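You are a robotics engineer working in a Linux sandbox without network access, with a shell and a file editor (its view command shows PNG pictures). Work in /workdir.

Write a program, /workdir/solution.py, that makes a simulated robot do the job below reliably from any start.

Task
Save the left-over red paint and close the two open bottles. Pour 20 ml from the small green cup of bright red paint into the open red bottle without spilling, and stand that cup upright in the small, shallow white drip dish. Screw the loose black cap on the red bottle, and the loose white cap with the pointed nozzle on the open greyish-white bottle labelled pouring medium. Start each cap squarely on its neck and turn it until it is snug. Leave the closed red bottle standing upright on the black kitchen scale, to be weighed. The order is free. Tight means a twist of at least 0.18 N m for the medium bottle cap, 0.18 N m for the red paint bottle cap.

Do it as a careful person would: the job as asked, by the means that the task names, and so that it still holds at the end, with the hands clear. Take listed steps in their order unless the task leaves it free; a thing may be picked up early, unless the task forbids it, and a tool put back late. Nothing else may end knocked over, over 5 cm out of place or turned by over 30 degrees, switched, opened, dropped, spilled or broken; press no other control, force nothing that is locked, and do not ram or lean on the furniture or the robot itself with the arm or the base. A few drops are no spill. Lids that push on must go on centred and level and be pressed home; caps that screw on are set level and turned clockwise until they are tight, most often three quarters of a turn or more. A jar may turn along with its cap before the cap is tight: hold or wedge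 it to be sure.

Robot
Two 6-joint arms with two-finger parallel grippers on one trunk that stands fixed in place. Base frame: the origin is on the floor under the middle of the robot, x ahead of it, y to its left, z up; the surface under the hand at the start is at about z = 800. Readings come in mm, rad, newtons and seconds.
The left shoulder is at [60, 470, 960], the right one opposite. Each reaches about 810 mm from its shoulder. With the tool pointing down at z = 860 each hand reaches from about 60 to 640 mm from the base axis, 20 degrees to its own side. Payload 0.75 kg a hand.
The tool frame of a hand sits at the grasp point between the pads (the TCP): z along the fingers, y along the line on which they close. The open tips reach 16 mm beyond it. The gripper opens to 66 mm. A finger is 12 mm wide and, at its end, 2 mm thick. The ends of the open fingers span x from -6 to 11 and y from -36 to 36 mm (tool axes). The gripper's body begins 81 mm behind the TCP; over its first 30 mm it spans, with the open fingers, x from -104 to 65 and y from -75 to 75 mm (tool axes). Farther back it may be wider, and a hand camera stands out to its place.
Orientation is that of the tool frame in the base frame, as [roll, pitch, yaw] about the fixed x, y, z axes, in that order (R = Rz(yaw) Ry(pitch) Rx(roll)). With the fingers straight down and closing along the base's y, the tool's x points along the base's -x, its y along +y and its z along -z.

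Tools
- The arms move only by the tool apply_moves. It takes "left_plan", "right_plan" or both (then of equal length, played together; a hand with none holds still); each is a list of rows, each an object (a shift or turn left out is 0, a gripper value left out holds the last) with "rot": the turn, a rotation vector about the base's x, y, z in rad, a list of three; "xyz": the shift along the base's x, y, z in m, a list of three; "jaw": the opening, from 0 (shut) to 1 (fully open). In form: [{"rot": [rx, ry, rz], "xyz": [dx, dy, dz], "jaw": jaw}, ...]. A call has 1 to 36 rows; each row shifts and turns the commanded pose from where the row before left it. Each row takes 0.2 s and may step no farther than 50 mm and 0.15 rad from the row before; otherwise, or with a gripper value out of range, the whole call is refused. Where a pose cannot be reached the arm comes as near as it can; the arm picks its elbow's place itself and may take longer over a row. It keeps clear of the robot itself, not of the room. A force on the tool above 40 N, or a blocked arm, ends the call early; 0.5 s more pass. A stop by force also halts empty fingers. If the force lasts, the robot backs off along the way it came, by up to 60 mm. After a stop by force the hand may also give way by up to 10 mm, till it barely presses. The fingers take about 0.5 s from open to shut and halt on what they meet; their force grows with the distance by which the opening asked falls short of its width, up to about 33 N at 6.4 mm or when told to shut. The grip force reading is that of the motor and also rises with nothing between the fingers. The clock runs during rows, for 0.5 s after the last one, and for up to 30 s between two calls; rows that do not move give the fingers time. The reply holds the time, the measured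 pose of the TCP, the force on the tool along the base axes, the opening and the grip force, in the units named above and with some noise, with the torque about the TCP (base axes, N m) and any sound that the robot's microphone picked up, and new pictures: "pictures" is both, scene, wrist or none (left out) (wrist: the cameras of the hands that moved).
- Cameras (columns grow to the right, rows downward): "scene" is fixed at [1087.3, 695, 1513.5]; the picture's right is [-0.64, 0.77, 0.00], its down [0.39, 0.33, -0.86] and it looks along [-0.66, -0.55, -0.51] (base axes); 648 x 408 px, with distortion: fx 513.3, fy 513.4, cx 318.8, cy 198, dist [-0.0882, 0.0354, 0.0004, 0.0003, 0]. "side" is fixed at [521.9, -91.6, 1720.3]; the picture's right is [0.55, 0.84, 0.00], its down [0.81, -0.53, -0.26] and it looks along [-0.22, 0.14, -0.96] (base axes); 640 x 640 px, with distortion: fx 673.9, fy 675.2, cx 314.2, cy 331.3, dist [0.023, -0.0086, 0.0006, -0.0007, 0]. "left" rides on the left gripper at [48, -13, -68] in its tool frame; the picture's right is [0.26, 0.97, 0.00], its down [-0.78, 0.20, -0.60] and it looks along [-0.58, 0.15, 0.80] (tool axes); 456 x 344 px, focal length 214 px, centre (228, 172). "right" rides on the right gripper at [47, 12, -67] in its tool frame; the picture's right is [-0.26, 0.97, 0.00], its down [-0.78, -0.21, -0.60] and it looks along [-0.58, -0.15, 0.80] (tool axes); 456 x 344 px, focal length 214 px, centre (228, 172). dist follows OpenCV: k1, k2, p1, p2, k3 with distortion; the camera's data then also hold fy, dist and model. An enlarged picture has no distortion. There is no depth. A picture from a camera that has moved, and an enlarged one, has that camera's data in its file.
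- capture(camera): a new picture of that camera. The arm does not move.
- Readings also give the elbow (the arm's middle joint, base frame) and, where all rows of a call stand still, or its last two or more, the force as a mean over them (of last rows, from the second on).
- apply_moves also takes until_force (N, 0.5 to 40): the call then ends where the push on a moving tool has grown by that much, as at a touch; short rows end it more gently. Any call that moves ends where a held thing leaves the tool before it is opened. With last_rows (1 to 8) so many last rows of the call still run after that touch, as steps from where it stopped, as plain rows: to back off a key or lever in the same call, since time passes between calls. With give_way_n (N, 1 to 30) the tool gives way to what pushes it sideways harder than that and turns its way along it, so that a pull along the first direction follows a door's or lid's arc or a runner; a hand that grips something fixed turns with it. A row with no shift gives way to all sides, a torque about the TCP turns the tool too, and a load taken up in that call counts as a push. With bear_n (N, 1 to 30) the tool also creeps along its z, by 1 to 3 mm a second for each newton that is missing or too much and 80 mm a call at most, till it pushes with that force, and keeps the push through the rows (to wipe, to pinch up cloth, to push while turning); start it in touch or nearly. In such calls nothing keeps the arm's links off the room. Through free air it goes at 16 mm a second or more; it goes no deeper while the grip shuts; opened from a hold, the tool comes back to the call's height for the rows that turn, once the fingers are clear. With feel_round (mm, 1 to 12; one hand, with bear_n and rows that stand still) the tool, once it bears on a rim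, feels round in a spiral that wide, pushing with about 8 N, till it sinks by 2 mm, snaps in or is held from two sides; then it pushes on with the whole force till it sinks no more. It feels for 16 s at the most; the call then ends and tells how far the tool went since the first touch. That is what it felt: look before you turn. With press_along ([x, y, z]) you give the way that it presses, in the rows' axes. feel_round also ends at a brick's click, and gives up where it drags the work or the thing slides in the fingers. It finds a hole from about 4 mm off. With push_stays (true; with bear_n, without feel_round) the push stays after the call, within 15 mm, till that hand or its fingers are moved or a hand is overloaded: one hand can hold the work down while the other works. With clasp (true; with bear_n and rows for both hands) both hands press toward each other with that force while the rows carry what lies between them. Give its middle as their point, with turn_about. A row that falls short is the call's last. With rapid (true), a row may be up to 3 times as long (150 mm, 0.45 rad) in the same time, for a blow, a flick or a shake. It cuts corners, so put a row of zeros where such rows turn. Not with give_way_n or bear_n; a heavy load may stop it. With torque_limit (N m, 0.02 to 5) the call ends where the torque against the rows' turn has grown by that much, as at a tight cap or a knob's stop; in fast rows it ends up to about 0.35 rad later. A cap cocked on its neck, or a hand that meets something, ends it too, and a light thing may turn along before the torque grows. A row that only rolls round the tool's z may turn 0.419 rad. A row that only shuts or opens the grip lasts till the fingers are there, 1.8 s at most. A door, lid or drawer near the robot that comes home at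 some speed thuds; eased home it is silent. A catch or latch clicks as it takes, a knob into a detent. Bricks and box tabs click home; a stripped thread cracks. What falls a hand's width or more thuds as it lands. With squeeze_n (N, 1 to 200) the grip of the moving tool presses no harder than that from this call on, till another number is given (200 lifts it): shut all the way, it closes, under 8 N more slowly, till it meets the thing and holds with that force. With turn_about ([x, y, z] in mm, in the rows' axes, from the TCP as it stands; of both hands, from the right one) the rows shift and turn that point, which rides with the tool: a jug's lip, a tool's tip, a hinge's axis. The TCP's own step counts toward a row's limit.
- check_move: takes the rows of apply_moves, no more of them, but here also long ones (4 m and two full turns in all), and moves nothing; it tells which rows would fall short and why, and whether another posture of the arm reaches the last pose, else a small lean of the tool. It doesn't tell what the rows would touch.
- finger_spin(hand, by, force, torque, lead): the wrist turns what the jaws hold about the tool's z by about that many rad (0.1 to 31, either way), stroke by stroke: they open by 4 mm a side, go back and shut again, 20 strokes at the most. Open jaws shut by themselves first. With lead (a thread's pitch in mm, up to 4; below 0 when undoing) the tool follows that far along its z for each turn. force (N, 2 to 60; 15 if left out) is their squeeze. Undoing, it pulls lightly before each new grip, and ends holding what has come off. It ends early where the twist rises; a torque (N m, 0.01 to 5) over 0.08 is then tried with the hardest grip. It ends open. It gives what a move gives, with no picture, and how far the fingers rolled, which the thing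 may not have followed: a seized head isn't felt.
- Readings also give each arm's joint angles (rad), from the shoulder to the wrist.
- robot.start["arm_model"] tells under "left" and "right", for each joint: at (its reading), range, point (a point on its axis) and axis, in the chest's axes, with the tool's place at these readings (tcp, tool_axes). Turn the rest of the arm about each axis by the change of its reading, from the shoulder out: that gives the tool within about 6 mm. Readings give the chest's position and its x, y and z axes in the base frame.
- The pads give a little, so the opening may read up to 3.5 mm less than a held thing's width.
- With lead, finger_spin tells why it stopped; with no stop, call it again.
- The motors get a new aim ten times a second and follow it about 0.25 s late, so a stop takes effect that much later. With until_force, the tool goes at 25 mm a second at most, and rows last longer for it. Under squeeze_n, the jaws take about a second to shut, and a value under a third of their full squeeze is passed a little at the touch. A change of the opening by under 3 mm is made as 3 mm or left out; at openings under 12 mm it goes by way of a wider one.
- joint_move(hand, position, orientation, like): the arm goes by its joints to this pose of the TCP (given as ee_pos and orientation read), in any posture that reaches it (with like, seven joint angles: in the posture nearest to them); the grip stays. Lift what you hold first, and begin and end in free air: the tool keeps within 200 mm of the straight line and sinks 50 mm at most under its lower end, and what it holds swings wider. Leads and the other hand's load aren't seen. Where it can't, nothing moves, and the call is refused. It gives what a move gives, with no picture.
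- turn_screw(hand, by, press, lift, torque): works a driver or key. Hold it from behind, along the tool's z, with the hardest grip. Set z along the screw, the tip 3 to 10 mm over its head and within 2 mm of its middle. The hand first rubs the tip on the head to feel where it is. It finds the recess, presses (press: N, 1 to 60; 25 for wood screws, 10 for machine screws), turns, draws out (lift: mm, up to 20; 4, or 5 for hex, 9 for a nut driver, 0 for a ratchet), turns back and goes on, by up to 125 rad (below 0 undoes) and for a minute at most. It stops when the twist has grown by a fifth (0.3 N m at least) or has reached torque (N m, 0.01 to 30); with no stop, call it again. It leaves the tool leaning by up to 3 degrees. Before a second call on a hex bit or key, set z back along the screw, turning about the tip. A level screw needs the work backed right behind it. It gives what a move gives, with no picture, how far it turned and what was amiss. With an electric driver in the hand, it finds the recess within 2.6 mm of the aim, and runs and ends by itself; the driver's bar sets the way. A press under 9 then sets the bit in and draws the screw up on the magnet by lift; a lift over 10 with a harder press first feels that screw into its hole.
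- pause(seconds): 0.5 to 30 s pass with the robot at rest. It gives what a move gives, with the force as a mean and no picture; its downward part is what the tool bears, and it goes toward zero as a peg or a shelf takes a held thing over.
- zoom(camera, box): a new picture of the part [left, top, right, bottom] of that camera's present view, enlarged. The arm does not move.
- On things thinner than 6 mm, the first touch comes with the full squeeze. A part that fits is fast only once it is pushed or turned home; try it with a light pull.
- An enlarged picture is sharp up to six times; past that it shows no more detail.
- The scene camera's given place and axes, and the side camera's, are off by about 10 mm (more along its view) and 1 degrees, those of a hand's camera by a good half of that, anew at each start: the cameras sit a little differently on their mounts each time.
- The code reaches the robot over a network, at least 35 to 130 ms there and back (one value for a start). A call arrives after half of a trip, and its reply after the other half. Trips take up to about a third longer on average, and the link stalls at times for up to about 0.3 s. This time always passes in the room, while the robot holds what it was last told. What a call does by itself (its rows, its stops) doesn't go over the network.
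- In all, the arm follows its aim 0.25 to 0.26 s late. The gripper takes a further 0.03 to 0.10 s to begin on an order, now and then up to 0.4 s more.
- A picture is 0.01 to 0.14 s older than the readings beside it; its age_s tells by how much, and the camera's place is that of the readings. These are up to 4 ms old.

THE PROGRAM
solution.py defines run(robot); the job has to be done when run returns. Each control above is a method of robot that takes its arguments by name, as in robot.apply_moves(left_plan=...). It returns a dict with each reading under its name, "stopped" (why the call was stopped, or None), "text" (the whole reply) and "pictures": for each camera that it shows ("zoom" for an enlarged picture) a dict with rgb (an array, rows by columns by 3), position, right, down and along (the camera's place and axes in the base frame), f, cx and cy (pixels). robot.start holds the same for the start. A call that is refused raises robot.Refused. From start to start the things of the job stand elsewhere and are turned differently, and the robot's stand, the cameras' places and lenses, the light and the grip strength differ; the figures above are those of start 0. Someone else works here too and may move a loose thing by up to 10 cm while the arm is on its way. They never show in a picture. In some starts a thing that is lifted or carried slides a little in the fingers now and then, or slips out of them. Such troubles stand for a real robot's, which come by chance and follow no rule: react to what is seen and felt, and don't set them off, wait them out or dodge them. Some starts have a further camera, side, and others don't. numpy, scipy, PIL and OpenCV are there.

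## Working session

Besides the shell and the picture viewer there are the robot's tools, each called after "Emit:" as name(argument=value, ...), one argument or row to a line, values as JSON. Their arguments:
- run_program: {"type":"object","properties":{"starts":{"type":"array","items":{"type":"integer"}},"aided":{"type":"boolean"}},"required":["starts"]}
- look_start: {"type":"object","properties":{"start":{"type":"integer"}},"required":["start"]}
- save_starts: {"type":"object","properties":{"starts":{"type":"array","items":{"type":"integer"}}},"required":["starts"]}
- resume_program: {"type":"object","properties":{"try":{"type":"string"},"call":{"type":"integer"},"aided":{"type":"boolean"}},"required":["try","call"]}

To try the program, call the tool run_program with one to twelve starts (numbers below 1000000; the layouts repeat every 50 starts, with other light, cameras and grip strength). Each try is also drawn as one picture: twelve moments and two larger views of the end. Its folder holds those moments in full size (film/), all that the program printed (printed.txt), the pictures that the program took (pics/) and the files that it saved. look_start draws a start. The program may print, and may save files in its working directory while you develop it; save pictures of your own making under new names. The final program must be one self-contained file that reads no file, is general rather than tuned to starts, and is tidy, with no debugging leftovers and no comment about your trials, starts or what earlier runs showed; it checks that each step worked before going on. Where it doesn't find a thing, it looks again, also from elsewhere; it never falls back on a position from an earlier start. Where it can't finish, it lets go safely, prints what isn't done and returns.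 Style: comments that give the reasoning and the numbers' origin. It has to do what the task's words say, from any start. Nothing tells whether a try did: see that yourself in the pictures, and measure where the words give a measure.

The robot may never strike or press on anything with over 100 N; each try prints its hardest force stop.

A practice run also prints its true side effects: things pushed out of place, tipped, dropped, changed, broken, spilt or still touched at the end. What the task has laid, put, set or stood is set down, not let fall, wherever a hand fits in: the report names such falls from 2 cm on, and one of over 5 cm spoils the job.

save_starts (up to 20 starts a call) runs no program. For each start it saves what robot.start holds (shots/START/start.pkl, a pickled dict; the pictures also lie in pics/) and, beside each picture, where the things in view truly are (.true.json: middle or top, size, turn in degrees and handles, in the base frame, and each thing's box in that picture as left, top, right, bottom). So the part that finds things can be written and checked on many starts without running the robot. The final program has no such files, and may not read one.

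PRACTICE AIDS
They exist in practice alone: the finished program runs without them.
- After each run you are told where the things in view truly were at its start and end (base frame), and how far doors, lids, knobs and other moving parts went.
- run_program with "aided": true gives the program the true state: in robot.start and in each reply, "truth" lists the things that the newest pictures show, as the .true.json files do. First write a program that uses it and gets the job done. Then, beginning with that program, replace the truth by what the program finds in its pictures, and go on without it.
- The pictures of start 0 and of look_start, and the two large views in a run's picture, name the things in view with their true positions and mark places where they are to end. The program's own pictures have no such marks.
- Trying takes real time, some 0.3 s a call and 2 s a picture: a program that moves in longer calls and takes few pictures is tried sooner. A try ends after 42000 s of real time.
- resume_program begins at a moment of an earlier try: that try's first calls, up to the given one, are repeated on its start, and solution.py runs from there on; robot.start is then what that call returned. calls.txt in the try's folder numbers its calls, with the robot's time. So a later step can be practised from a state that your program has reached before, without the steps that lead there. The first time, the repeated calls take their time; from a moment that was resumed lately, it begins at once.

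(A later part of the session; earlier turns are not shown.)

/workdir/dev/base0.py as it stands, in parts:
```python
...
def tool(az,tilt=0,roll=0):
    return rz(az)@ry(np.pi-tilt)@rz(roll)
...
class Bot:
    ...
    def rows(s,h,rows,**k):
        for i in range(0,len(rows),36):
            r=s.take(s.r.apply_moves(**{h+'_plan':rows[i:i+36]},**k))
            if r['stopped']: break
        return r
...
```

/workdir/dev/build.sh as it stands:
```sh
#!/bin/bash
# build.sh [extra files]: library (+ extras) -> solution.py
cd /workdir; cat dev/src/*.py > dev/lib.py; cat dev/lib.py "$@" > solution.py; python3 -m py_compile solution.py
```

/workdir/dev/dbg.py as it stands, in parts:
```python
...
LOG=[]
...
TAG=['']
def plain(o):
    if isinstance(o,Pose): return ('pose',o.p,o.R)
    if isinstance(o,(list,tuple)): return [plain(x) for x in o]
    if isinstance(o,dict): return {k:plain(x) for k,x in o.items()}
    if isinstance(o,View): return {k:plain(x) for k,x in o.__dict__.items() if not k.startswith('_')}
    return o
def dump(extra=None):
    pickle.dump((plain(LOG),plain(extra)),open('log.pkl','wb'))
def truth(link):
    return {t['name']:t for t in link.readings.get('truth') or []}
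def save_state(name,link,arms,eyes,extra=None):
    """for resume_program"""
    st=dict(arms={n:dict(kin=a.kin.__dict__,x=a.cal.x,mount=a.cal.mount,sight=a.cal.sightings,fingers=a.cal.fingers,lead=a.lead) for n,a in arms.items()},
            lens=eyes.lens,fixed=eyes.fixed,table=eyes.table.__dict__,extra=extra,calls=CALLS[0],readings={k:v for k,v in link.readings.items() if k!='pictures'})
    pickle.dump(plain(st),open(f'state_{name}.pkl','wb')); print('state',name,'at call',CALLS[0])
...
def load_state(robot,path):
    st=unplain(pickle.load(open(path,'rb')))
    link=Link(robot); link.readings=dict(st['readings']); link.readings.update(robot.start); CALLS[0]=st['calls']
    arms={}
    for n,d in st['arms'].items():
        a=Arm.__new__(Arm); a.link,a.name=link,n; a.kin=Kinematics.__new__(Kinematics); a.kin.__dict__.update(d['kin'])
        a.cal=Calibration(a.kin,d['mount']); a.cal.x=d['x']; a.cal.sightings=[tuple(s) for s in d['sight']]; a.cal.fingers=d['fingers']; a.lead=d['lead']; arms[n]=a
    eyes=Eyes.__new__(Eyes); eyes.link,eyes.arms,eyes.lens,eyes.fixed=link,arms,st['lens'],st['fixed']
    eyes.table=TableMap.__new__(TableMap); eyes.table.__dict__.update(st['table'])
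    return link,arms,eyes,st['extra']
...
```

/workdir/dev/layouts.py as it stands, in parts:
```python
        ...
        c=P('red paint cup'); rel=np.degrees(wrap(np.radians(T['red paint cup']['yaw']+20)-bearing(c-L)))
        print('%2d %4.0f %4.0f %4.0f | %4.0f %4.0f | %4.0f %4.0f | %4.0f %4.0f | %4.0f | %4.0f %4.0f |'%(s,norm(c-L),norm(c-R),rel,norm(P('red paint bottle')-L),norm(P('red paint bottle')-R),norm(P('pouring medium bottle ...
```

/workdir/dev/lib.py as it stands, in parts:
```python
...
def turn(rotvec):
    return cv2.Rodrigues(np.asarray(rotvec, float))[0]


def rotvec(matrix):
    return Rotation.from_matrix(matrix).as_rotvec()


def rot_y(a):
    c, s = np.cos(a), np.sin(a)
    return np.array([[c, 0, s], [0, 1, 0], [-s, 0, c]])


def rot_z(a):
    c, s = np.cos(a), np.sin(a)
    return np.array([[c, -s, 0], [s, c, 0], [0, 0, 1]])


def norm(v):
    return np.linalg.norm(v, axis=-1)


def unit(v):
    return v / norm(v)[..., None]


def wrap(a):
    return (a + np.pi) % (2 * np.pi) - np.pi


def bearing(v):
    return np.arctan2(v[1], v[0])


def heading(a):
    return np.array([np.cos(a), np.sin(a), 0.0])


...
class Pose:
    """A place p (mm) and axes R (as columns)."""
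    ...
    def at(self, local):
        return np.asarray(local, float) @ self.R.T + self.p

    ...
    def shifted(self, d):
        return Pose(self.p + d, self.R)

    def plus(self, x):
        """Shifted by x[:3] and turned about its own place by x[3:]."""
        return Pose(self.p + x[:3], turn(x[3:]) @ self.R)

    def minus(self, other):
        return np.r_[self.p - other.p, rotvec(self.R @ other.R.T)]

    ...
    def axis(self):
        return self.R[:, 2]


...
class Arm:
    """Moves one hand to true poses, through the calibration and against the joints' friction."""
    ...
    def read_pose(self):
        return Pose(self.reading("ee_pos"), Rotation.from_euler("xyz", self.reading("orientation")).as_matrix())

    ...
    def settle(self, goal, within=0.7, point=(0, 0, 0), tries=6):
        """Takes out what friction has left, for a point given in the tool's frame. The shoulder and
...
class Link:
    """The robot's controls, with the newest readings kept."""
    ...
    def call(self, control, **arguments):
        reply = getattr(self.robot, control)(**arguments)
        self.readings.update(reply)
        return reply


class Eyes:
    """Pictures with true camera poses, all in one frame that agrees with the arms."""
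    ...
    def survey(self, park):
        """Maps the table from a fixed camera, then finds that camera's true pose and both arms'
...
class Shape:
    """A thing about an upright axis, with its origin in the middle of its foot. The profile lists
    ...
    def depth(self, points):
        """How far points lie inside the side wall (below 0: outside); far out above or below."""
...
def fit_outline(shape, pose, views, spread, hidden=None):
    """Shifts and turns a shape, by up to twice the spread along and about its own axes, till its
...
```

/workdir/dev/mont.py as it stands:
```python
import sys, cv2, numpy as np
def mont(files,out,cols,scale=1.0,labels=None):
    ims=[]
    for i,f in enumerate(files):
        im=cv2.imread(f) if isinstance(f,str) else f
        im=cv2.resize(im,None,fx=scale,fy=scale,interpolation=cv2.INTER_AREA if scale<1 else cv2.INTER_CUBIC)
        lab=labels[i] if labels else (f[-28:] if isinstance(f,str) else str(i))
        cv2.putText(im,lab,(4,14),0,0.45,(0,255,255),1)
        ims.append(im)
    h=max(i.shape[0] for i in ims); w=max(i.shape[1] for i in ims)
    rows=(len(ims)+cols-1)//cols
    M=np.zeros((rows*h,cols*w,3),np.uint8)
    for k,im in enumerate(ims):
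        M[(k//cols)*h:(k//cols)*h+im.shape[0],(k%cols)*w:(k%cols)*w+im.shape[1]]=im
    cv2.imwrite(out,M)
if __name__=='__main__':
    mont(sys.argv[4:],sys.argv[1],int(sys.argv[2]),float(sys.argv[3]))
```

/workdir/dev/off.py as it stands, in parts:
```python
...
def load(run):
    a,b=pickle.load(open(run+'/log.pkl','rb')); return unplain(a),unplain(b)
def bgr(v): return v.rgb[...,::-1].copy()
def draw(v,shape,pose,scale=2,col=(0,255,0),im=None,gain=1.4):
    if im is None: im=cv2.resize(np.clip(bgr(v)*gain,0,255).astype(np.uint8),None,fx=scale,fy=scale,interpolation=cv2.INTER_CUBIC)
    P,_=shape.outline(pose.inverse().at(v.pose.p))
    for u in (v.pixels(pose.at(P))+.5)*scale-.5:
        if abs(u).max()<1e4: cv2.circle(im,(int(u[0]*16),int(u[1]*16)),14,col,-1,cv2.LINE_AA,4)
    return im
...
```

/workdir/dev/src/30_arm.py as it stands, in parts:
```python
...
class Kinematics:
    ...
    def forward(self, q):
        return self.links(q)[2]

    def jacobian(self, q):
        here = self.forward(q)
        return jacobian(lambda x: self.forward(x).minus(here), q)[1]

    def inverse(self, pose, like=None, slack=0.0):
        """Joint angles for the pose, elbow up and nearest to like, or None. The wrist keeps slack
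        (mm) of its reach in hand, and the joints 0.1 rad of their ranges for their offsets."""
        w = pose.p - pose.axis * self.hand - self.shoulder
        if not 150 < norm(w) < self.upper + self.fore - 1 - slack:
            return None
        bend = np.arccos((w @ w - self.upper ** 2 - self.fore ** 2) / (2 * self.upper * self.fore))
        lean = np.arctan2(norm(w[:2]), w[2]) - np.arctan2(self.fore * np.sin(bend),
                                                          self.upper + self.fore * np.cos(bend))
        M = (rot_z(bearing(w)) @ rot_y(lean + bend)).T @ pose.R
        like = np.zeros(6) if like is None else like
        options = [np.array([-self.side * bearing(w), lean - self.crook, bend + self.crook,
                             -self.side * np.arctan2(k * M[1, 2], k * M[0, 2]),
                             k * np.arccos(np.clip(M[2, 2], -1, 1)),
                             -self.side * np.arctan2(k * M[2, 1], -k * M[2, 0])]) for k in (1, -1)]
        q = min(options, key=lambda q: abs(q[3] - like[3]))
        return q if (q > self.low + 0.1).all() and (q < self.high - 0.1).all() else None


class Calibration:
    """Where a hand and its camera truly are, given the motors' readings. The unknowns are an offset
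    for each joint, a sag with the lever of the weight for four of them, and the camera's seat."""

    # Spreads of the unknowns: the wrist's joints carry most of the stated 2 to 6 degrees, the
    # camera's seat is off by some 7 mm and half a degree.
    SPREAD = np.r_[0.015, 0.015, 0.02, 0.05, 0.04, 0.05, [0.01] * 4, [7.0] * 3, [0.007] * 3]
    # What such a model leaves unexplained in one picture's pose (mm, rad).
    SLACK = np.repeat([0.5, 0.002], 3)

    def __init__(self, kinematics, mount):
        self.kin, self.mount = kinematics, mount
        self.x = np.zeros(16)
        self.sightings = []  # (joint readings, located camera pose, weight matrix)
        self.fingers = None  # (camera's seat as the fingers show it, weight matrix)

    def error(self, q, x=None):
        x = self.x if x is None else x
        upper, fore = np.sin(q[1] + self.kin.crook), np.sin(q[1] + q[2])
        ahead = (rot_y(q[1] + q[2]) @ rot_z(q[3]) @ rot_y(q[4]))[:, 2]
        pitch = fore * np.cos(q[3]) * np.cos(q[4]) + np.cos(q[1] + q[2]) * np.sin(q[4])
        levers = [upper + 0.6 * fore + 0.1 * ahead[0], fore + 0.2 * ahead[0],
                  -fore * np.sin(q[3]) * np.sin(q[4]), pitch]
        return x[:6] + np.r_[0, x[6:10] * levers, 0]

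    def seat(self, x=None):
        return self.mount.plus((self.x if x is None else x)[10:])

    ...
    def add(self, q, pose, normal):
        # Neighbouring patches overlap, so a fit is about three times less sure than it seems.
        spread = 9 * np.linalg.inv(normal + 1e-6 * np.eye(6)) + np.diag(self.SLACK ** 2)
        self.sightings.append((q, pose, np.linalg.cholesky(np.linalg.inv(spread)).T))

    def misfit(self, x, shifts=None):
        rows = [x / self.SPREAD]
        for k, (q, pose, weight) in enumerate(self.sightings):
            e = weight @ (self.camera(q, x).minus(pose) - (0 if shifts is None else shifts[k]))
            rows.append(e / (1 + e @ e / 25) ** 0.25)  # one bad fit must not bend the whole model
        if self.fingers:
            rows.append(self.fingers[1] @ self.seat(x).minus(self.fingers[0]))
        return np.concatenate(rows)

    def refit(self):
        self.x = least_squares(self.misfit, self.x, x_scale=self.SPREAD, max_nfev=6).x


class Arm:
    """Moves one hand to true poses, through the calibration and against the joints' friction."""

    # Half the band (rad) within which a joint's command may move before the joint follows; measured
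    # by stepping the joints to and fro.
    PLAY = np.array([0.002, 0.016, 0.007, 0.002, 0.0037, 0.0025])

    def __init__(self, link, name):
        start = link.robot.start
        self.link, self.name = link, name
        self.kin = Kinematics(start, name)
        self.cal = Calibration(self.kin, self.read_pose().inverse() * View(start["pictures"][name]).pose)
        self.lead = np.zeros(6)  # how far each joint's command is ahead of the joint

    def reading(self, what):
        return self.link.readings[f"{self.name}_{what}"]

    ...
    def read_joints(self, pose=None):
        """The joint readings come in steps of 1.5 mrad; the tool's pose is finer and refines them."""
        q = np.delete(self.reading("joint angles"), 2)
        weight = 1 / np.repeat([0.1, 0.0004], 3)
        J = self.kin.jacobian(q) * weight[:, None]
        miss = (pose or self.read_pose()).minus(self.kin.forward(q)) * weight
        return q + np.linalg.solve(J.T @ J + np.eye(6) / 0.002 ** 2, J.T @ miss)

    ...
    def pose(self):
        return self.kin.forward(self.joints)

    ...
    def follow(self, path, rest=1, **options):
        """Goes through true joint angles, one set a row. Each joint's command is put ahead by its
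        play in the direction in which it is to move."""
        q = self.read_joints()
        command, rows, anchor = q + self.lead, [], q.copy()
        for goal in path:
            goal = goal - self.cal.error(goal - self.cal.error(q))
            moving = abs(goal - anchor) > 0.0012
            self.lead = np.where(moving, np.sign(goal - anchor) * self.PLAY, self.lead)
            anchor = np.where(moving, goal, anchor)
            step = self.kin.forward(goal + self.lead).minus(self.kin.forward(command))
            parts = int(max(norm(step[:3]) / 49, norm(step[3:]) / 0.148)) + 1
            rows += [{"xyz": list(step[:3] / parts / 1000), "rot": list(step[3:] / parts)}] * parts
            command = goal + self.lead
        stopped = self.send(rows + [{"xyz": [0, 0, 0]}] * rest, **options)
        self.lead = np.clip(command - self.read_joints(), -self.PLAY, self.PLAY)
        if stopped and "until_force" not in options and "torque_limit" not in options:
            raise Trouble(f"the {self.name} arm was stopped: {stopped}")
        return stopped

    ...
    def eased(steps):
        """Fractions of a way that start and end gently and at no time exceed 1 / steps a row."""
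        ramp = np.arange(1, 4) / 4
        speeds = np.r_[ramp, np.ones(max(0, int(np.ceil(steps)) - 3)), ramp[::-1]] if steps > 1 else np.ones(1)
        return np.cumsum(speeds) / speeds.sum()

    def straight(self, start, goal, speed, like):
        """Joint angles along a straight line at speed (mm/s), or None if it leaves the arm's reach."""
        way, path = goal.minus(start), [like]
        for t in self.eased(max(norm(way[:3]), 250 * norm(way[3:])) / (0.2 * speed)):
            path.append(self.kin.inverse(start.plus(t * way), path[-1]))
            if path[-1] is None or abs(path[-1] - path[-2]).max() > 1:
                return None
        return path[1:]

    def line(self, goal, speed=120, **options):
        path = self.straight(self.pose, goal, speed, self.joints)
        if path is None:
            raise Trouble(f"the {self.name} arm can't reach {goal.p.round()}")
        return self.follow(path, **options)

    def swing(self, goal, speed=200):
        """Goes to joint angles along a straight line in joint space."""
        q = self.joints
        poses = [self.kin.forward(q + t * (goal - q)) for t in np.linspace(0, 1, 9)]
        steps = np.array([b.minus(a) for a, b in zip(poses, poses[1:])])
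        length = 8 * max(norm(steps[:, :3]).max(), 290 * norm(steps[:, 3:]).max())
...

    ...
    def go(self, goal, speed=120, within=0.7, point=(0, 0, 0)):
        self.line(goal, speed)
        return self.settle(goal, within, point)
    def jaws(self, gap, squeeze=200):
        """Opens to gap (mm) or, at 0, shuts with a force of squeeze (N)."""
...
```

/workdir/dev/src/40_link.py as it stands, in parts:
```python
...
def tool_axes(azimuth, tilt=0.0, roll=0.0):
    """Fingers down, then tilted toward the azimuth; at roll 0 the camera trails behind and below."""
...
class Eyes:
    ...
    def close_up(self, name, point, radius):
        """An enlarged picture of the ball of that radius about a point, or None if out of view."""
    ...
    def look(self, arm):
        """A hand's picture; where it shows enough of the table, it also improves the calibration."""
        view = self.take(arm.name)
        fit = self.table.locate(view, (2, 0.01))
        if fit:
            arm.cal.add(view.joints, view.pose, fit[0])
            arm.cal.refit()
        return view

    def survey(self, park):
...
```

```bash
cd /workdir; python3 - <<'E'
p='dev/src/30_arm.py'; s=open(p).read()
s=s.replace("""        q = min(options, key=lambda q: abs(q[3] - like[3]))
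        return q if""","""        q = min(options, key=lambda q: abs(q[3] - like[3]))
        if abs(q[4]) < 0.3:
            q = self.calmed(pose, q, like[3])
        return q if q is not None and""").replace("return q if q is not None and (q > self.low","return q if q is not None and (q > self.low")
s=s.replace("""

class Calibration:""","""
    def calmed(self, pose, q, roll):
        \"\"\"With the wrist nearly straight, the least lean to the side would spin the forearm. This
        keeps its roll, at the price of a degree or two at the tool.\"\"\"
        change = q[3] - roll
        q = np.r_[q[:3], roll, q[4] * np.cos(change), wrap(q[5] + change)]
        weight, keep = 1 / np.repeat([0.05, 0.01], 3), np.diag([0, 0, 0, 1 / 0.05 ** 2, 0, 0])
        for _ in range(3):
            J = self.jacobian(q) * weight[:, None]
            q = q + np.linalg.solve(J.T @ J + keep, J.T @ (pose.minus(self.forward(q)) * weight) - keep @ (q - roll))
        miss = pose.minus(self.forward(q))
        return q if norm(miss[:3]) < 0.3 and norm(miss[3:]) < 0.04 else None


class Calibration:""")
s=s.replace("""        self.fingers = None  # (camera's seat as the fingers show it, weight matrix)
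""","""        self.local = np.zeros(6)  # what the model leaves over at the newest sighting, as joint angles
""")
s=s.replace("""        return x[:6] + np.r_[0, x[6:10] * levers, 0]""","""        return x[:6] + np.r_[0, x[6:10] * levers, 0] + self.local""")
s=s.replace("""        if self.fingers:
            rows.append(self.fingers[1] @ self.seat(x).minus(self.fingers[0]))
""","")
s=s.replace("""    def refit(self):
        self.x = least_squares(self.misfit, self.x, x_scale=self.SPREAD, max_nfev=6).x
""","""    def refit(self):
        self.local = np.zeros(6)
        self.x = least_squares(self.misfit, self.x, x_scale=self.SPREAD, max_nfev=6).x

    def anchor(self, q, pose, normal):
        \"\"\"Makes the model agree with one located picture, for the moves near by.\"\"\"
        self.local = np.zeros(6)
        true = q + self.error(q)
        J = jacobian(lambda a: (self.kin.forward(a) * self.seat()).minus(pose), true)
        self.local = -np.linalg.solve(J[1].T @ normal @ J[1] / 9 + np.eye(6) / 0.004 ** 2, J[1].T @ normal @ J[0] / 9)
""")
s=s.replace("""    def __init__(self, link, name):
        start = link.robot.start
        self.link, self.name""","""    # How far the commands lie ahead of the joints in the middle of that band, for the arm's weight.
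    DROOP = np.array([0.0, -0.004, -0.006, 0.0, -0.008, 0.0])

    def __init__(self, link, name):
        start = link.robot.start
        self.link, self.name""")
s=s.replace("""        command, rows, anchor = q + self.lead, [], q.copy()""","""        command, rows, anchor = q + self.DROOP + self.lead, [], q.copy()""")
s=s.replace("""            step = self.kin.forward(goal + self.lead).minus(self.kin.forward(command))""","""            step = self.kin.forward(goal + self.DROOP + self.lead).minus(self.kin.forward(command))""")
s=s.replace("""            command = goal + self.lead
""","""            command = goal + self.DROOP + self.lead
""")
s=s.replace("np.clip(command - self.read_joints(),","np.clip(command - self.DROOP - self.read_joints(),")
s=s.replace("""        \"\"\"Joint angles along a straight line at speed (mm/s), or None if it leaves the arm's reach.\"\"\"
        way, path = goal.minus(start), [like]
        for t in self.eased(max(norm(way[:3]), 250 * norm(way[3:])) / (0.2 * speed)):
            path.append(self.kin.inverse(start.plus(t * way), path[-1]))
""","""        \"\"\"Joint angles along a straight line at speed (mm/s), or None if it leaves the arm's reach.
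        The tool turns with the arm's plane, which spares the wrist.\"\"\"
        def plane(p):
            return rot_z(bearing(p - self.kin.shoulder))
        way, path = goal.minus(start), [like]
        first = plane(start.p).T @ start.R
        twist = rotvec(plane(goal.p).T @ goal.R @ first.T)
        for t in self.eased(max(norm(way[:3]), 250 * norm(way[3:])) / (0.2 * speed)):
            p = start.p + t * way[:3]
            path.append(self.kin.inverse(Pose(p, plane(p) @ turn(t * twist) @ first), path[-1]))
""")
open(p,'w').write(s)
p='dev/src/40_link.py'; s=open(p).read()
s=s.replace("""            arm.cal.add(view.joints, view.pose, fit[0])
            arm.cal.refit()
        return view
""","""            arm.cal.anchor(view.joints, view.pose, fit[0])
            view.pose = arm.cal.camera(view.joints)
        return view
""")
open(p,'w').write(s)
p='dev/dbg.py'; s=open(p).read()
s=s.replace("fingers=a.cal.fingers,","local=a.cal.local,").replace("a.cal.fingers=d['fingers']","a.cal.local=d.get('local',np.zeros(6))")
open(p,'w').write(s)
E
grep -n "return q if" dev/src/30_arm.py
cat > dev/src/55_things.py <<'E'
def bottle_shape(radius, shoulder, neck, collar, height):
    """A round shoulder leads from the body to the neck, whose wall is 1.5 mm thick."""
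    arc = np.linspace(0, 1.25, 5)
    dome = zip(radius - (radius - neck) * (1 - np.cos(arc)) / (1 - np.cos(arc[-1])),
               shoulder + (collar - shoulder) * np.sin(arc) / np.sin(arc[-1]))
    return Shape([(radius - 2, 0), (radius, 3), *dome, (neck, height), (neck - 1.5, height)], [7, 8])


def cup_shape():
    """A paper cone with a pinched spout along x and a rolled rim 2 mm thick."""
    rim = np.array([33.8, 32.1, 29.9, 27.6, 25.5, 24.7, 25.5, 26.3, 26.7, 26.9, 27.0, 27.1,
                    27.1, 27.1, 27.2, 27.2, 27.1, 27.0, 26.9, 26.8, 26.7, 26.6, 26.5, 26.4,
                    26.1, 25.4, 24.5, 23.3, 22.0, 20.4, 18.7, 18.7, 20.7, 23.0, 26.3, 30.6])
    wall = [(22.1 + 5 * z / 52 + (rim - 26.7) * (z / 52) ** 1.3, z) for z in (0, 13, 26, 39, 52)]
    return Shape(wall + [(rim + 2.1, 52.6), (rim + 2.1, 53.4), (rim, 53.6)], [6, 7])


# All sizes were measured on calibrated close-ups of the things, in mm.
SHAPES = {
    "cup": cup_shape(),
    "dish": Shape([(26.6, 0), (27.7, 11), (26.4, 11)], [1]),
    "red bottle": bottle_shape(26.4, 116, 14.85, 135, 149.4),
    "medium bottle": bottle_shape(30.0, 121, 15.6, 144, 160),
    "black cap": Shape([(17.9, 0), (17.9, 15.4), (17.4, 15.9)], [2]),
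    "white cap": Shape([(18.7, 0), (18.7, 14.8), (18.1, 15.4), (7.7, 15.4), (4.2, 28.4), (2.4, 47.6)], [2, 3, 5]),
}


def hand_distance(points, gap):
    """Distances of points in the tool's frame from the fingers and from the rest of the hand."""
    x, y, z = np.moveaxis(points, -1, 0)

    def box(*outside):
        outside = np.stack(outside, -1)
        return norm(np.maximum(outside, 0)) + np.minimum(outside.max(-1), 0)
    back = np.clip(16 - z, 0, 97)  # the fingers grow wider and thicker from their tips backward
    fingers = box(np.maximum(-2 - 0.36 * back - x, x - 8.5 - 0.2 * back),
                  np.maximum(gap / 2 - abs(y), abs(y) - gap / 2 - 2.5 - 0.44 * back), abs(z + 32.5) - 48.5)
    body = box(abs(x + 19.5) - 84.5, abs(y) - 75, abs(z + 120) - 39)
    camera = box(abs(x - 52) - 22, abs(y) - 36, abs(z + 78) - 20)
    wrist = box(abs(x) - 50, abs(y) - 55, abs(z + 190) - 50)
    return fingers, np.minimum(np.minimum(body, camera), wrist)


E
cat > dev/x0.py <<'E'
TRUE={'cup':'red paint cup','dish':'shallow drip dish','red bottle':'red paint bottle','medium bottle':'pouring medium bottle','black cap':'red paint bottle cap','white cap':'medium bottle cap'}
def hid(arms):
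    hands=[(a.pose.inverse(),a.gap) for a in arms.values()]
    def f(points,eye):
        P=points+np.r_[np.arange(0,60,2.5),np.arange(60,300,12)][:,None,None]*unit(eye-points)
        ok=norm(P-points)<norm(eye-points)-30
        out=np.zeros(len(points),bool)
        for inv,gap in hands:
            a,b=hand_distance(inv.at(P),gap); out|=((np.minimum(a,b)<1)&ok).any(0)
        return out
    return f
def measure(eyes,name,pose,cams,spread,tag=None):
    sh=SHAPES[name]; TAG[0]=tag or name
    vs=[eyes.close_up(c,pose.at([0,0,sh.height/2]),np.hypot(sh.height/2,sh.radius)+2*spread[0]) for c in cams]
    vs=[v for v in vs if v is not None]
    p,q=fit_outline(sh,pose,vs,spread,hid(eyes.arms))
    for v in vs: v.fit=(name,p)
    return p,q
def stand(name): return [3,3,0,0,0,.2 if name=='cup' else 0]
def initial(eyes,T):
    W={}
    for n,t in TRUE.items():
        p=Pose([*T[t]['centre'][:2],800],rot_z(np.radians(T[t]['yaw']+19 if n=='cup' else 0)))
        W[n],q=measure(eyes,n,p,eyes.fixed,stand(n)); print(n,W[n].minus(p),round(q,2))
    return W
def rep(a,txt=''):
    r=a.link.readings
    print(txt,'t',r['time_s'],'p',a.pose.p,'gap',a.gap,'ff',a.reading('finger_force'),'F',a.reading('wrist_force'),'T',a.reading('wrist_torque'),'q',a.joints)
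def display(eyes,T,cams=('side',)):
    TAG[0]='display'
    return [eyes.close_up(c,np.array(T['kitchen scale']['centre'])+[-88,0,9],40) for c in cams]
def park(arm): arm.swing(arm.kin.inverse(Pose([300,470*arm.kin.side,1130],tool_axes(0))))
E
cat > dev/e3.py <<'E'
def run(robot):
    link,arms,eyes,T=load_state(robot,'/workdir/runs/010_start3/state_survey.pkl'); L,R=arms['left'],arms['right']
    try:
        W=initial(eyes,T); display(eyes,T,eyes.fixed)
        def neck(p,tilt=.45):
            Rm=tool_axes(bearing(p-L.kin.shoulder),tilt); return Pose(p+[0,0,143]-Rm@[2.5,0,10],Rm)
        g=neck(W['red bottle'].p); L.swing(L.kin.inverse(g.shifted([0,0,70]))); print('land',g.shifted([0,0,70]).minus(L.pose)); L.go(g.shifted([0,0,30]),within=2)
        TAG[0]='look'; v=eyes.look(L); print('local',L.cal.local*1000,v.support)
        p,q=measure(eyes,'red bottle',W['red bottle'],['left'],stand('')); print(p.p-W['red bottle'].p,q); W['red bottle']=p
        g=neck(p.p); print('res',L.go(g,60)); rep(L,'at')
        L.jaws(0,15); rep(L,'shut'); held=L.pose.inverse()*p
        L.go(g.shifted([0,0,10]),40,2); rep(L,'lifted')
        TAG[0]='look'; v=eyes.look(L); print('local',L.cal.local*1000,v.support)
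        p,q=measure(eyes,'red bottle',L.pose*held,['left','scene'],[1,1,1,.02,.02,0]); print('in hand',p.minus(L.pose*held),q)
        L.go(g.shifted([0,0,70]),60,3)
        goal=np.array(T['kitchen scale pan']['top'])+[-2,-1,0]; g=neck(goal)
        L.line(g.shifted([0,0,52]),80); rep(L,'over'); print('land',g.shifted([0,0,52]).minus(L.pose)); L.go(g.shifted([0,0,8]),40,1)
        TAG[0]='look'; v=eyes.look(L); print('local',L.cal.local*1000,v.support)
        p,q=measure(eyes,'red bottle',L.pose*held,['left','scene'],[1,1,1,.02,.02,0]); print('in hand',p.minus(L.pose*held),q)
        L.line(g.shifted([0,0,-1.5]),20); rep(L,'down'); print(L.pose.minus(g)); display(eyes,T,['side','scene','left'])
        L.jaws(66); rep(L,'open'); L.line(g.shifted([0,0,70])); park(L); display(eyes,T,eyes.fixed)
        W['red bottle'],q=measure(eyes,'red bottle',Pose(goal),eyes.fixed,[2,2,.5,0,0,0]); print(W['red bottle'].p-goal,q)
        save_state('scale',link,arms,eyes,(T,W))
    finally: dump()
E
dev/build.sh dev/dbg.py dev/x0.py dev/e3.py
```

```text
53:        return q if q is not None and (q > self.low + 0.1).all() and (q < self.high - 0.1).all() else None
65:        return q if norm(miss[:3]) < 0.3 and norm(miss[3:]) < 0.04 else None
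```

Emit:
resume_program(
  try="runs/010_start3",
  call=25,
  aided=true,
)

```text
start 3: the program ran to its end; ended at 122 s after 54 calls; force stops 0; side effects: none; picture: runs/011_start3/film.png
truly, at the start (base frame, mm): red paint cup middle [317.0, 128.0, 827.0], turned 21.0 degrees; red paint bottle middle [376.0, -22.0, 874.0], turned 168.0 degrees; shallow drip dish middle [458.0, 130.0, 806.0], turned -11.0 degrees; pouring medium bottle middle [497.0, -123.0, 880.0], turned 178.0 degrees; kitchen scale pan top [398.0, 300.0, 818.0], turned -90.0 degrees; red paint bottle cap middle [360.0, -90.0, 808.0], turned -90.0 degrees; medium bottle cap middle [370.0, -200.0, 823.0], turned -90.0 degrees; kitchen scale tare button middle [294.0, 245.0, 819.0], slid to -0.0 (shut 0.0, open 2.0); kitchen scale middle [380.0, 300.0, 809.0], turned -90.0 degrees
truly, at the end (base frame, mm): red paint cup middle [317.0, 128.0, 827.0], turned 21.0 degrees; red paint bottle middle [402.0, 299.0, 892.0], turned -161.0 degrees; shallow drip dish middle [458.0, 130.0, 806.0], turned -11.0 degrees; pouring medium bottle middle [497.0, -123.0, 880.0], turned 178.0 degrees; kitchen scale pan top [398.0, 300.0, 818.0], turned -90.0 degrees; small empty cup middle [300.0, -610.0, 827.0], turned -90.0 degrees; kitchen scale middle [380.0, 300.0, 809.0], turned -90.0 degrees; turntable middle [400.0, 730.0, 866.0], turned to -0.0 degrees (shut 0.0, open 360.0); kitchen scale tare button middle [294.0, 245.0, 819.0], slid to -0.0 (shut 0.0, open 2.0); turntable base middle [400.0, 730.0, 826.0], turned -90.0 degrees; empty pouring cup middle [620.0, 520.0, 842.0], turned -90.0 degrees; medium bottle cap middle [370.0, -200.0, 823.0], turned -90.0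 degrees
truly, parts that move: kitchen scale tare button slides from 0 (shut) to 2 (open) mm: -0 at the start, -0 to -0 on the way, -0 at the end; turntable turns from 0 (shut) to 360 (open) degrees: -0 at the start, -0 to -0 on the way, -0 at the end; airbrush trigger slides from 0 (shut) to 4 (open) mm: -0 at the start, -0 to -0 on the way, -0 at the end
cup [-4.41 -2.57  0.    0.    0.    0.  ] 0.49
dish [-3.33 -1.23  0.    0.    0.    0.  ] 0.47
red bottle [-2.58 -1.33  0.    0.    0.    0.  ] 0.47
medium bottle [-2.04 -1.74  0.    0.    0.    0.  ] 0.32
black cap [-2.5  -1.17  0.    0.    0.    0.  ] 0.52
white cap [-1.81 -1.36  0.    0.    0.    0.  ] 0.44
land [-1.98  0.98  8.71 -0.02 -0.01  0.01]
local [ 2.77 -5.15  6.64  4.23 -2.26 -0.55] 178
[-0.01 -0.39  0.  ] 0.6217964721327297
res 1.0433734596656887
at t 89.5 p [372.77 -21.17 952.6 ] gap 66.0 ff 0.2 F [-1.6, 2.6, 1.6] T [-0.24, -0.02, -0.04] q [ 1.01  0.53  1.23 -0.01  0.94  0.  ]
shut t 92.3 p [372.66 -22.45 956.58] gap 29.6 ff 12.2 F [2.6, -5.1, 7.9] T [0.18, 0.15, 0.0] q [ 1.01  0.52  1.23 -0.    0.94 -0.  ]
lifted t 95.6 p [372.15 -21.78 961.8 ] gap 29.5 ff 12.8 F [9.7, -16.1, 1.6] T [0.35, 0.16, 0.0] q [ 1.01  0.52  1.21 -0.    0.97  0.  ]
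local [ 2.53 -6.03  8.13  5.3  -2.69 -2.35] 154
in hand [ 0.46 -1.16  0.15 -0.01  0.    0.  ] 0.5211293965043982
over t 105.8 p [ 394.52  301.59 1038.68] gap 29.5 ff 13.0 F [12.0, -8.2, 3.3] T [0.28, 0.27, 0.03] q [ 0.46 -0.24  1.97  0.01  0.93 -0.02]
land [ -0.39  -1.64 -15.58   0.01   0.02   0.  ]
local [ 0.75  0.26  2.15  4.54  3.9  -6.8 ] 135
in hand [-0.13  0.53  0.33  0.    0.   -0.  ] 0.5611069439969012
down t 115.1 p [396.91 298.7  974.68] gap 29.5 ff 12.5 F [2.8, -2.5, 11.0] T [0.3, 0.15, 0.03] q [ 0.47 -0.16  2.11 -0.    0.73  0.  ]
[ 2.78 -1.25  3.59 -0.   -0.01 -0.  ]
open t 116.9 p [394.84 298.33 972.32] gap 65.5 ff 0.1 F [-0.6, 0.0, 3.3] T [0.05, -0.1, 0.0] q [ 0.47 -0.16  2.12  0.01  0.73 -0.  ]
[ 1.06 -0.99  0.09] 0.44677631890372477
state scale at call 79
```

```bash
cd /workdir; ls runs | tail -3; cat > dev/show.py <<'E'
from off import *
run=sys.argv[1]; tags=sys.argv[2].split(','); cols=int(sys.argv[3]); size=int(sys.argv[4]); sel=eval('np.s_['+sys.argv[5]+']') if len(sys.argv)>5 else np.s_[:]
V,X=load('runs/'+run)
vs=[v for v in V if any(v.tag.startswith(t) for t in tags) or tags==['all']][sel]
ims=[]
for v in vs:
    s=size/v.rgb.shape[1]
    im=draw(v,SHAPES[v.fit[0]],v.fit[1],1.5) if hasattr(v,'fit') else np.clip(bgr(v)*1.3,0,255).astype(np.uint8)
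    im=cv2.resize(im,(size,int(v.rgb.shape[0]*s)),interpolation=cv2.INTER_AREA); h=int(size*.755)
    if im.shape[0]>h: im=im[(im.shape[0]-h)//2:][:h]
    ims.append(im)
mont(ims,'dev/m1.png',cols,1,[f'{v.tag} {v.name} {v.time}' for v in vs]); print(len(vs))
E
python3 dev/show.py 011_start3 "display,look,red bottle" 4 380; cat runs/011_start3/calls.txt | tail -40 | cut -c1-170
```

```text
009_start9
010_start3
011_start3
18
40 75.3 s apply_moves
41 77.3 s apply_moves
42 78.5 s apply_moves
43 79.6 s apply_moves
44 79.7 s capture
45 80.3 s zoom
46 82.4 s apply_moves
47 83.5 s apply_moves
48 84.7 s apply_moves
49 85.9 s apply_moves
50 87.1 s apply_moves
51 88.3 s apply_moves
52 89.5 s apply_moves
53 92.3 s apply_moves
54 93.3 s apply_moves
55 94.4 s apply_moves
56 95.6 s apply_moves
57 95.7 s capture
58 96.2 s zoom
59 96.3 s zoom
60 99.1 s apply_moves
61 100.2 s apply_moves
62 105.8 s apply_moves
63 108.8 s apply_moves
64 110.0 s apply_moves
65 111.2 s apply_moves
66 112.4 s apply_moves
67 112.5 s capture
68 112.9 s zoom
69 113.0 s zoom
70 115.1 s apply_moves
71 115.2 s zoom
72 115.3 s zoom
73 116.9 s apply_moves
74 118.9 s apply_moves
75 121.5 s apply_moves
76 121.5 s zoom
77 121.6 s zoom
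78 121.7 s zoom
79 121.8 s zoom
```

View /workdir/dev/m1.png

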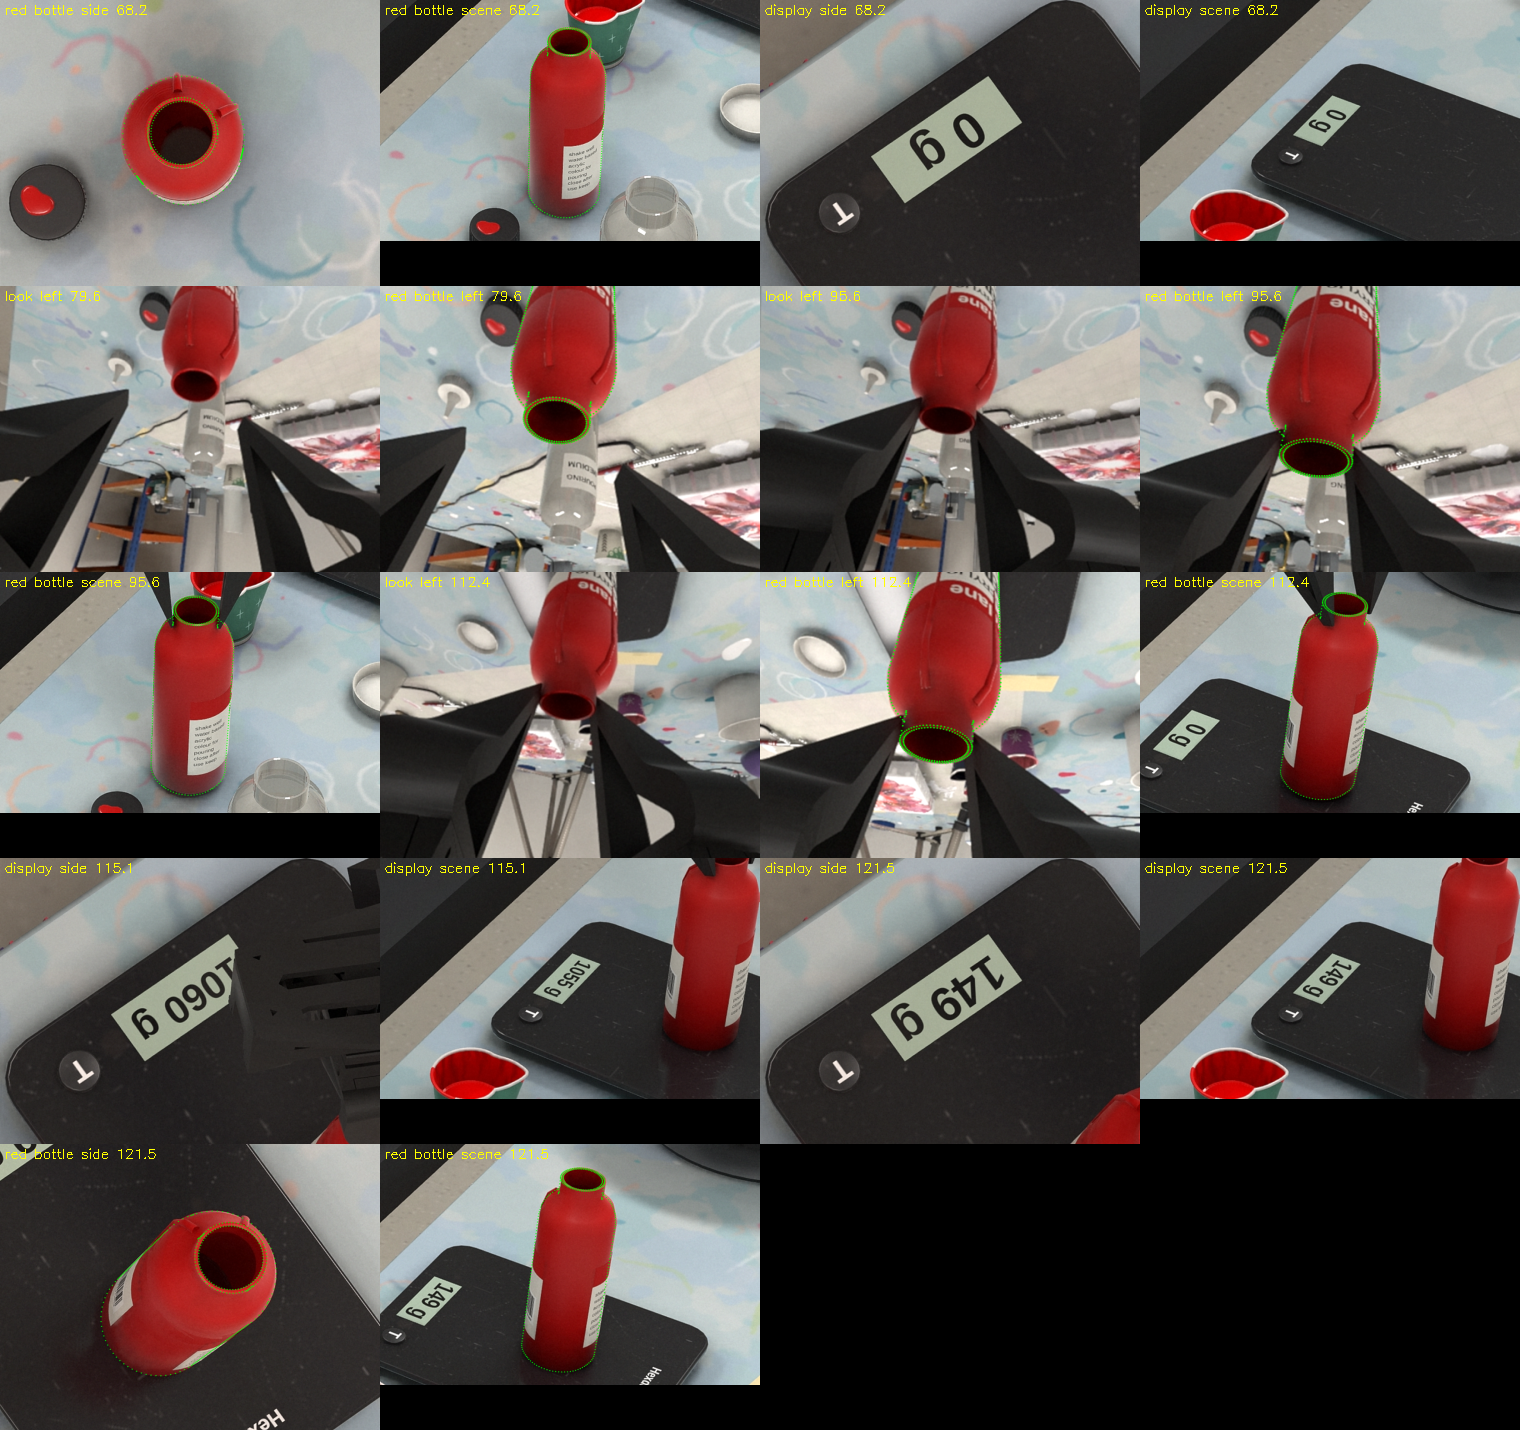

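```bash
cd /workdir; sed -i 's/bottle_shape(26.4, 116, 14.85, 135, 149.4)/bottle_shape(26.4, 117, 14.85, 138, 149.4)/' dev/src/55_things.py
cat >> dev/dbg.py <<'E'
MOVES=[]; CMD={}
_send=Arm.send
def _tracked(self,rows,**o):
    c=CMD.get(self.name) or self.read_pose(); q0=self.read_joints(); cs=[c]
    for r in rows: c=c.plus(np.r_[np.array(r.get('xyz',[0,0,0]))*1000,r.get('rot',[0,0,0])]); cs.append(c)
    s=_send(self,rows,**o); CMD[self.name]=c
    MOVES.append(dict(arm=self.name,cmd=cs,q0=q0,q=self.read_joints(),gap=self.gap,o=o,stopped=s,F=self.reading('wrist_force'),T=self.reading('wrist_torque'),tag=TAG[0],kin=self.kin.__dict__,t=self.link.readings['time_s']))
    return s
Arm.send=_tracked
def dump(extra=None):
    pickle.dump((plain(LOG),plain(extra)),open('log.pkl','wb')); pickle.dump(plain(MOVES),open('moves.pkl','wb'))
E
cat > dev/e3.py <<'E'
def run(robot):
    link=Link(robot); arms={n:Arm(link,n) for n in ('left','right')}; eyes=Eyes(link,arms); L,R=arms['left'],arms['right']
    T=truth(link)
    try:
        for a in arms.values(): park(a)
        TAG[0]='survey'; views=eyes.survey(park)
        W=initial(eyes,T)
        def neck(p,tilt=.45):
            Rm=tool_axes(bearing(p-L.kin.shoulder),tilt); return Pose(p+[0,0,140.5]-Rm@[8.5,0,16]+heading(bearing(p-L.kin.shoulder))*-3,Rm)
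        g=neck(W['red bottle'].p); L.swing(L.kin.inverse(g.shifted([0,0,70]))); L.go(g.shifted([0,0,30]),within=2)
        TAG[0]='look'; v=eyes.look(L)
        p,q=measure(eyes,'red bottle',W['red bottle'],['left'],stand('')); W['red bottle']=p
        g=neck(p.p); print('res',L.go(g,60)); rep(L,'at')
        L.jaws(0,15); rep(L,'shut'); held=L.pose.inverse()*p
        L.go(g.shifted([0,0,70]),60,3)
        goal=np.array(T['kitchen scale pan']['top'])+[-2,-1,0]; g=neck(goal)
        L.line(g.shifted([0,0,52]),80); L.go(g.shifted([0,0,8]),40,1)
        TAG[0]='look'; v=eyes.look(L)
        p,q=measure(eyes,'red bottle',L.pose*held,['left','scene'],[1,1,1,.02,.02,0]); print('in hand',p.minus(L.pose*held),q)
        L.line(g.shifted([0,0,-1.5]),20); rep(L,'down'); display(eyes,T,['scene'])
        L.jaws(66); L.line(g.shifted([0,0,70]))
        # cup
        C=W['cup']; grip=Pose([0,0.8,36],rot_y(np.pi))
        g=C*grip; L.swing(L.kin.inverse(g.shifted([0,0,200]))); L.go(g.shifted([0,0,60]),within=2)
        W['red bottle'],q=measure(eyes,'red bottle',Pose(goal),eyes.fixed,[2,2,.5,0,0,0]); display(eyes,T)
        TAG[0]='look'; eyes.look(L); C,q=measure(eyes,'cup',C,['left'],[2,2,0,0,0,.05]); print(C.minus(W['cup']),q); W['cup']=C
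        g=C*grip; print('res',L.go(g,50)); rep(L,'at cup')
        save_state('cup',link,arms,eyes,(T,W,CMD))
        L.jaws(0,8); rep(L,'shut'); held=L.pose.inverse()*C
        p,q=measure(eyes,'cup',L.pose*held,['left','scene'],[1,1,1,.02,.02,.02]); print('in hand',p.minus(L.pose*held),q)
        L.go(g.shifted([0,0,15]),30,2); TAG[0]='look'; eyes.look(L)
        p,q=measure(eyes,'cup',L.pose*held,['left','scene'],[1,1,1,.02,.02,.02]); print('in hand',p.minus(L.pose*held),q); held=L.pose.inverse()*p
        L.go(g.shifted([0,0,180]),60,3)
        mouth=W['red bottle'].at([0,0,149.4]); az=bearing(mouth-L.kin.shoulder)+np.pi/2; lip=np.array([34.5,1.5,53.6])
        def pourpose(t):
            Rc=rot_z(az)@rot_y(t); c=Pose(mouth-heading(az)*3+[0,0,8]-Rc@lip,Rc)
            while SHAPES['red bottle'].depth(W['red bottle'].inverse().at(c.at(SHAPES['cup'].mesh))).max()>-4: c=c.shifted([0,0,1])
            return c
        inv=held.inverse()
        L.line(pourpose(0)*inv,60); L.settle(pourpose(0)*inv,1.5)
        for t in (5,10,15): L.line(pourpose(np.radians(t))*inv,30)
        TAG[0]='look'; eyes.look(L)
        p,q=measure(eyes,'cup',L.pose*held,['left','scene'],[1,1,1,.02,.02,.02]); print('in hand',p.minus(L.pose*held),q); held=L.pose.inverse()*p; inv=held.inverse()
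        save_state('pour',link,arms,eyes,(T,W,CMD,held))
        for t in range(20,66,3):
            c=pourpose(np.radians(t)); L.line(c*inv,20); r=L.settle(c*inv,1.2,held.at(lip),2)
            now=L.pose*held; print(t,'tilt %.1f'%np.degrees(np.arccos(now.axis[2])),'lip',now.at(lip)-mouth,link.readings['time_s'])
            TAG[0]='pour%d'%t; eyes.close_up('scene',mouth,45); eyes.close_up('left',now.at([10,0,45]),45); display(eyes,T)
            link.call('pause',seconds=3); display(eyes,T)
        for t in (50,35,20,0): L.line(pourpose(np.radians(t))*inv,60)
        p,q=measure(eyes,'cup',L.pose*held,['left','scene'],[1,1,1,.02,.02,.02]); print('in hand',p.minus(L.pose*held),q); held=L.pose.inverse()*p; inv=held.inverse()
        display(eyes,T)
        d=Pose(W['dish'].p+[0,0,1],rot_z(az)); L.line((d*inv).shifted([0,0,180]),60); L.go((d*inv).shifted([0,0,20]),60,1); L.line((d*inv).shifted([0,0,-1]),20); rep(L,'dish'); L.jaws(66); L.line((d*inv).shifted([0,0,200])); park(L)
        W['cup'],q=measure(eyes,'cup',d,eyes.fixed,[2,2,1,0,0,.05]); print(W['cup'].minus(d))
        save_state('done',link,arms,eyes,(T,W,CMD))
    finally: dump()
E
dev/build.sh dev/dbg.py dev/x0.py dev/e3.py
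```

```text
(no output)
```

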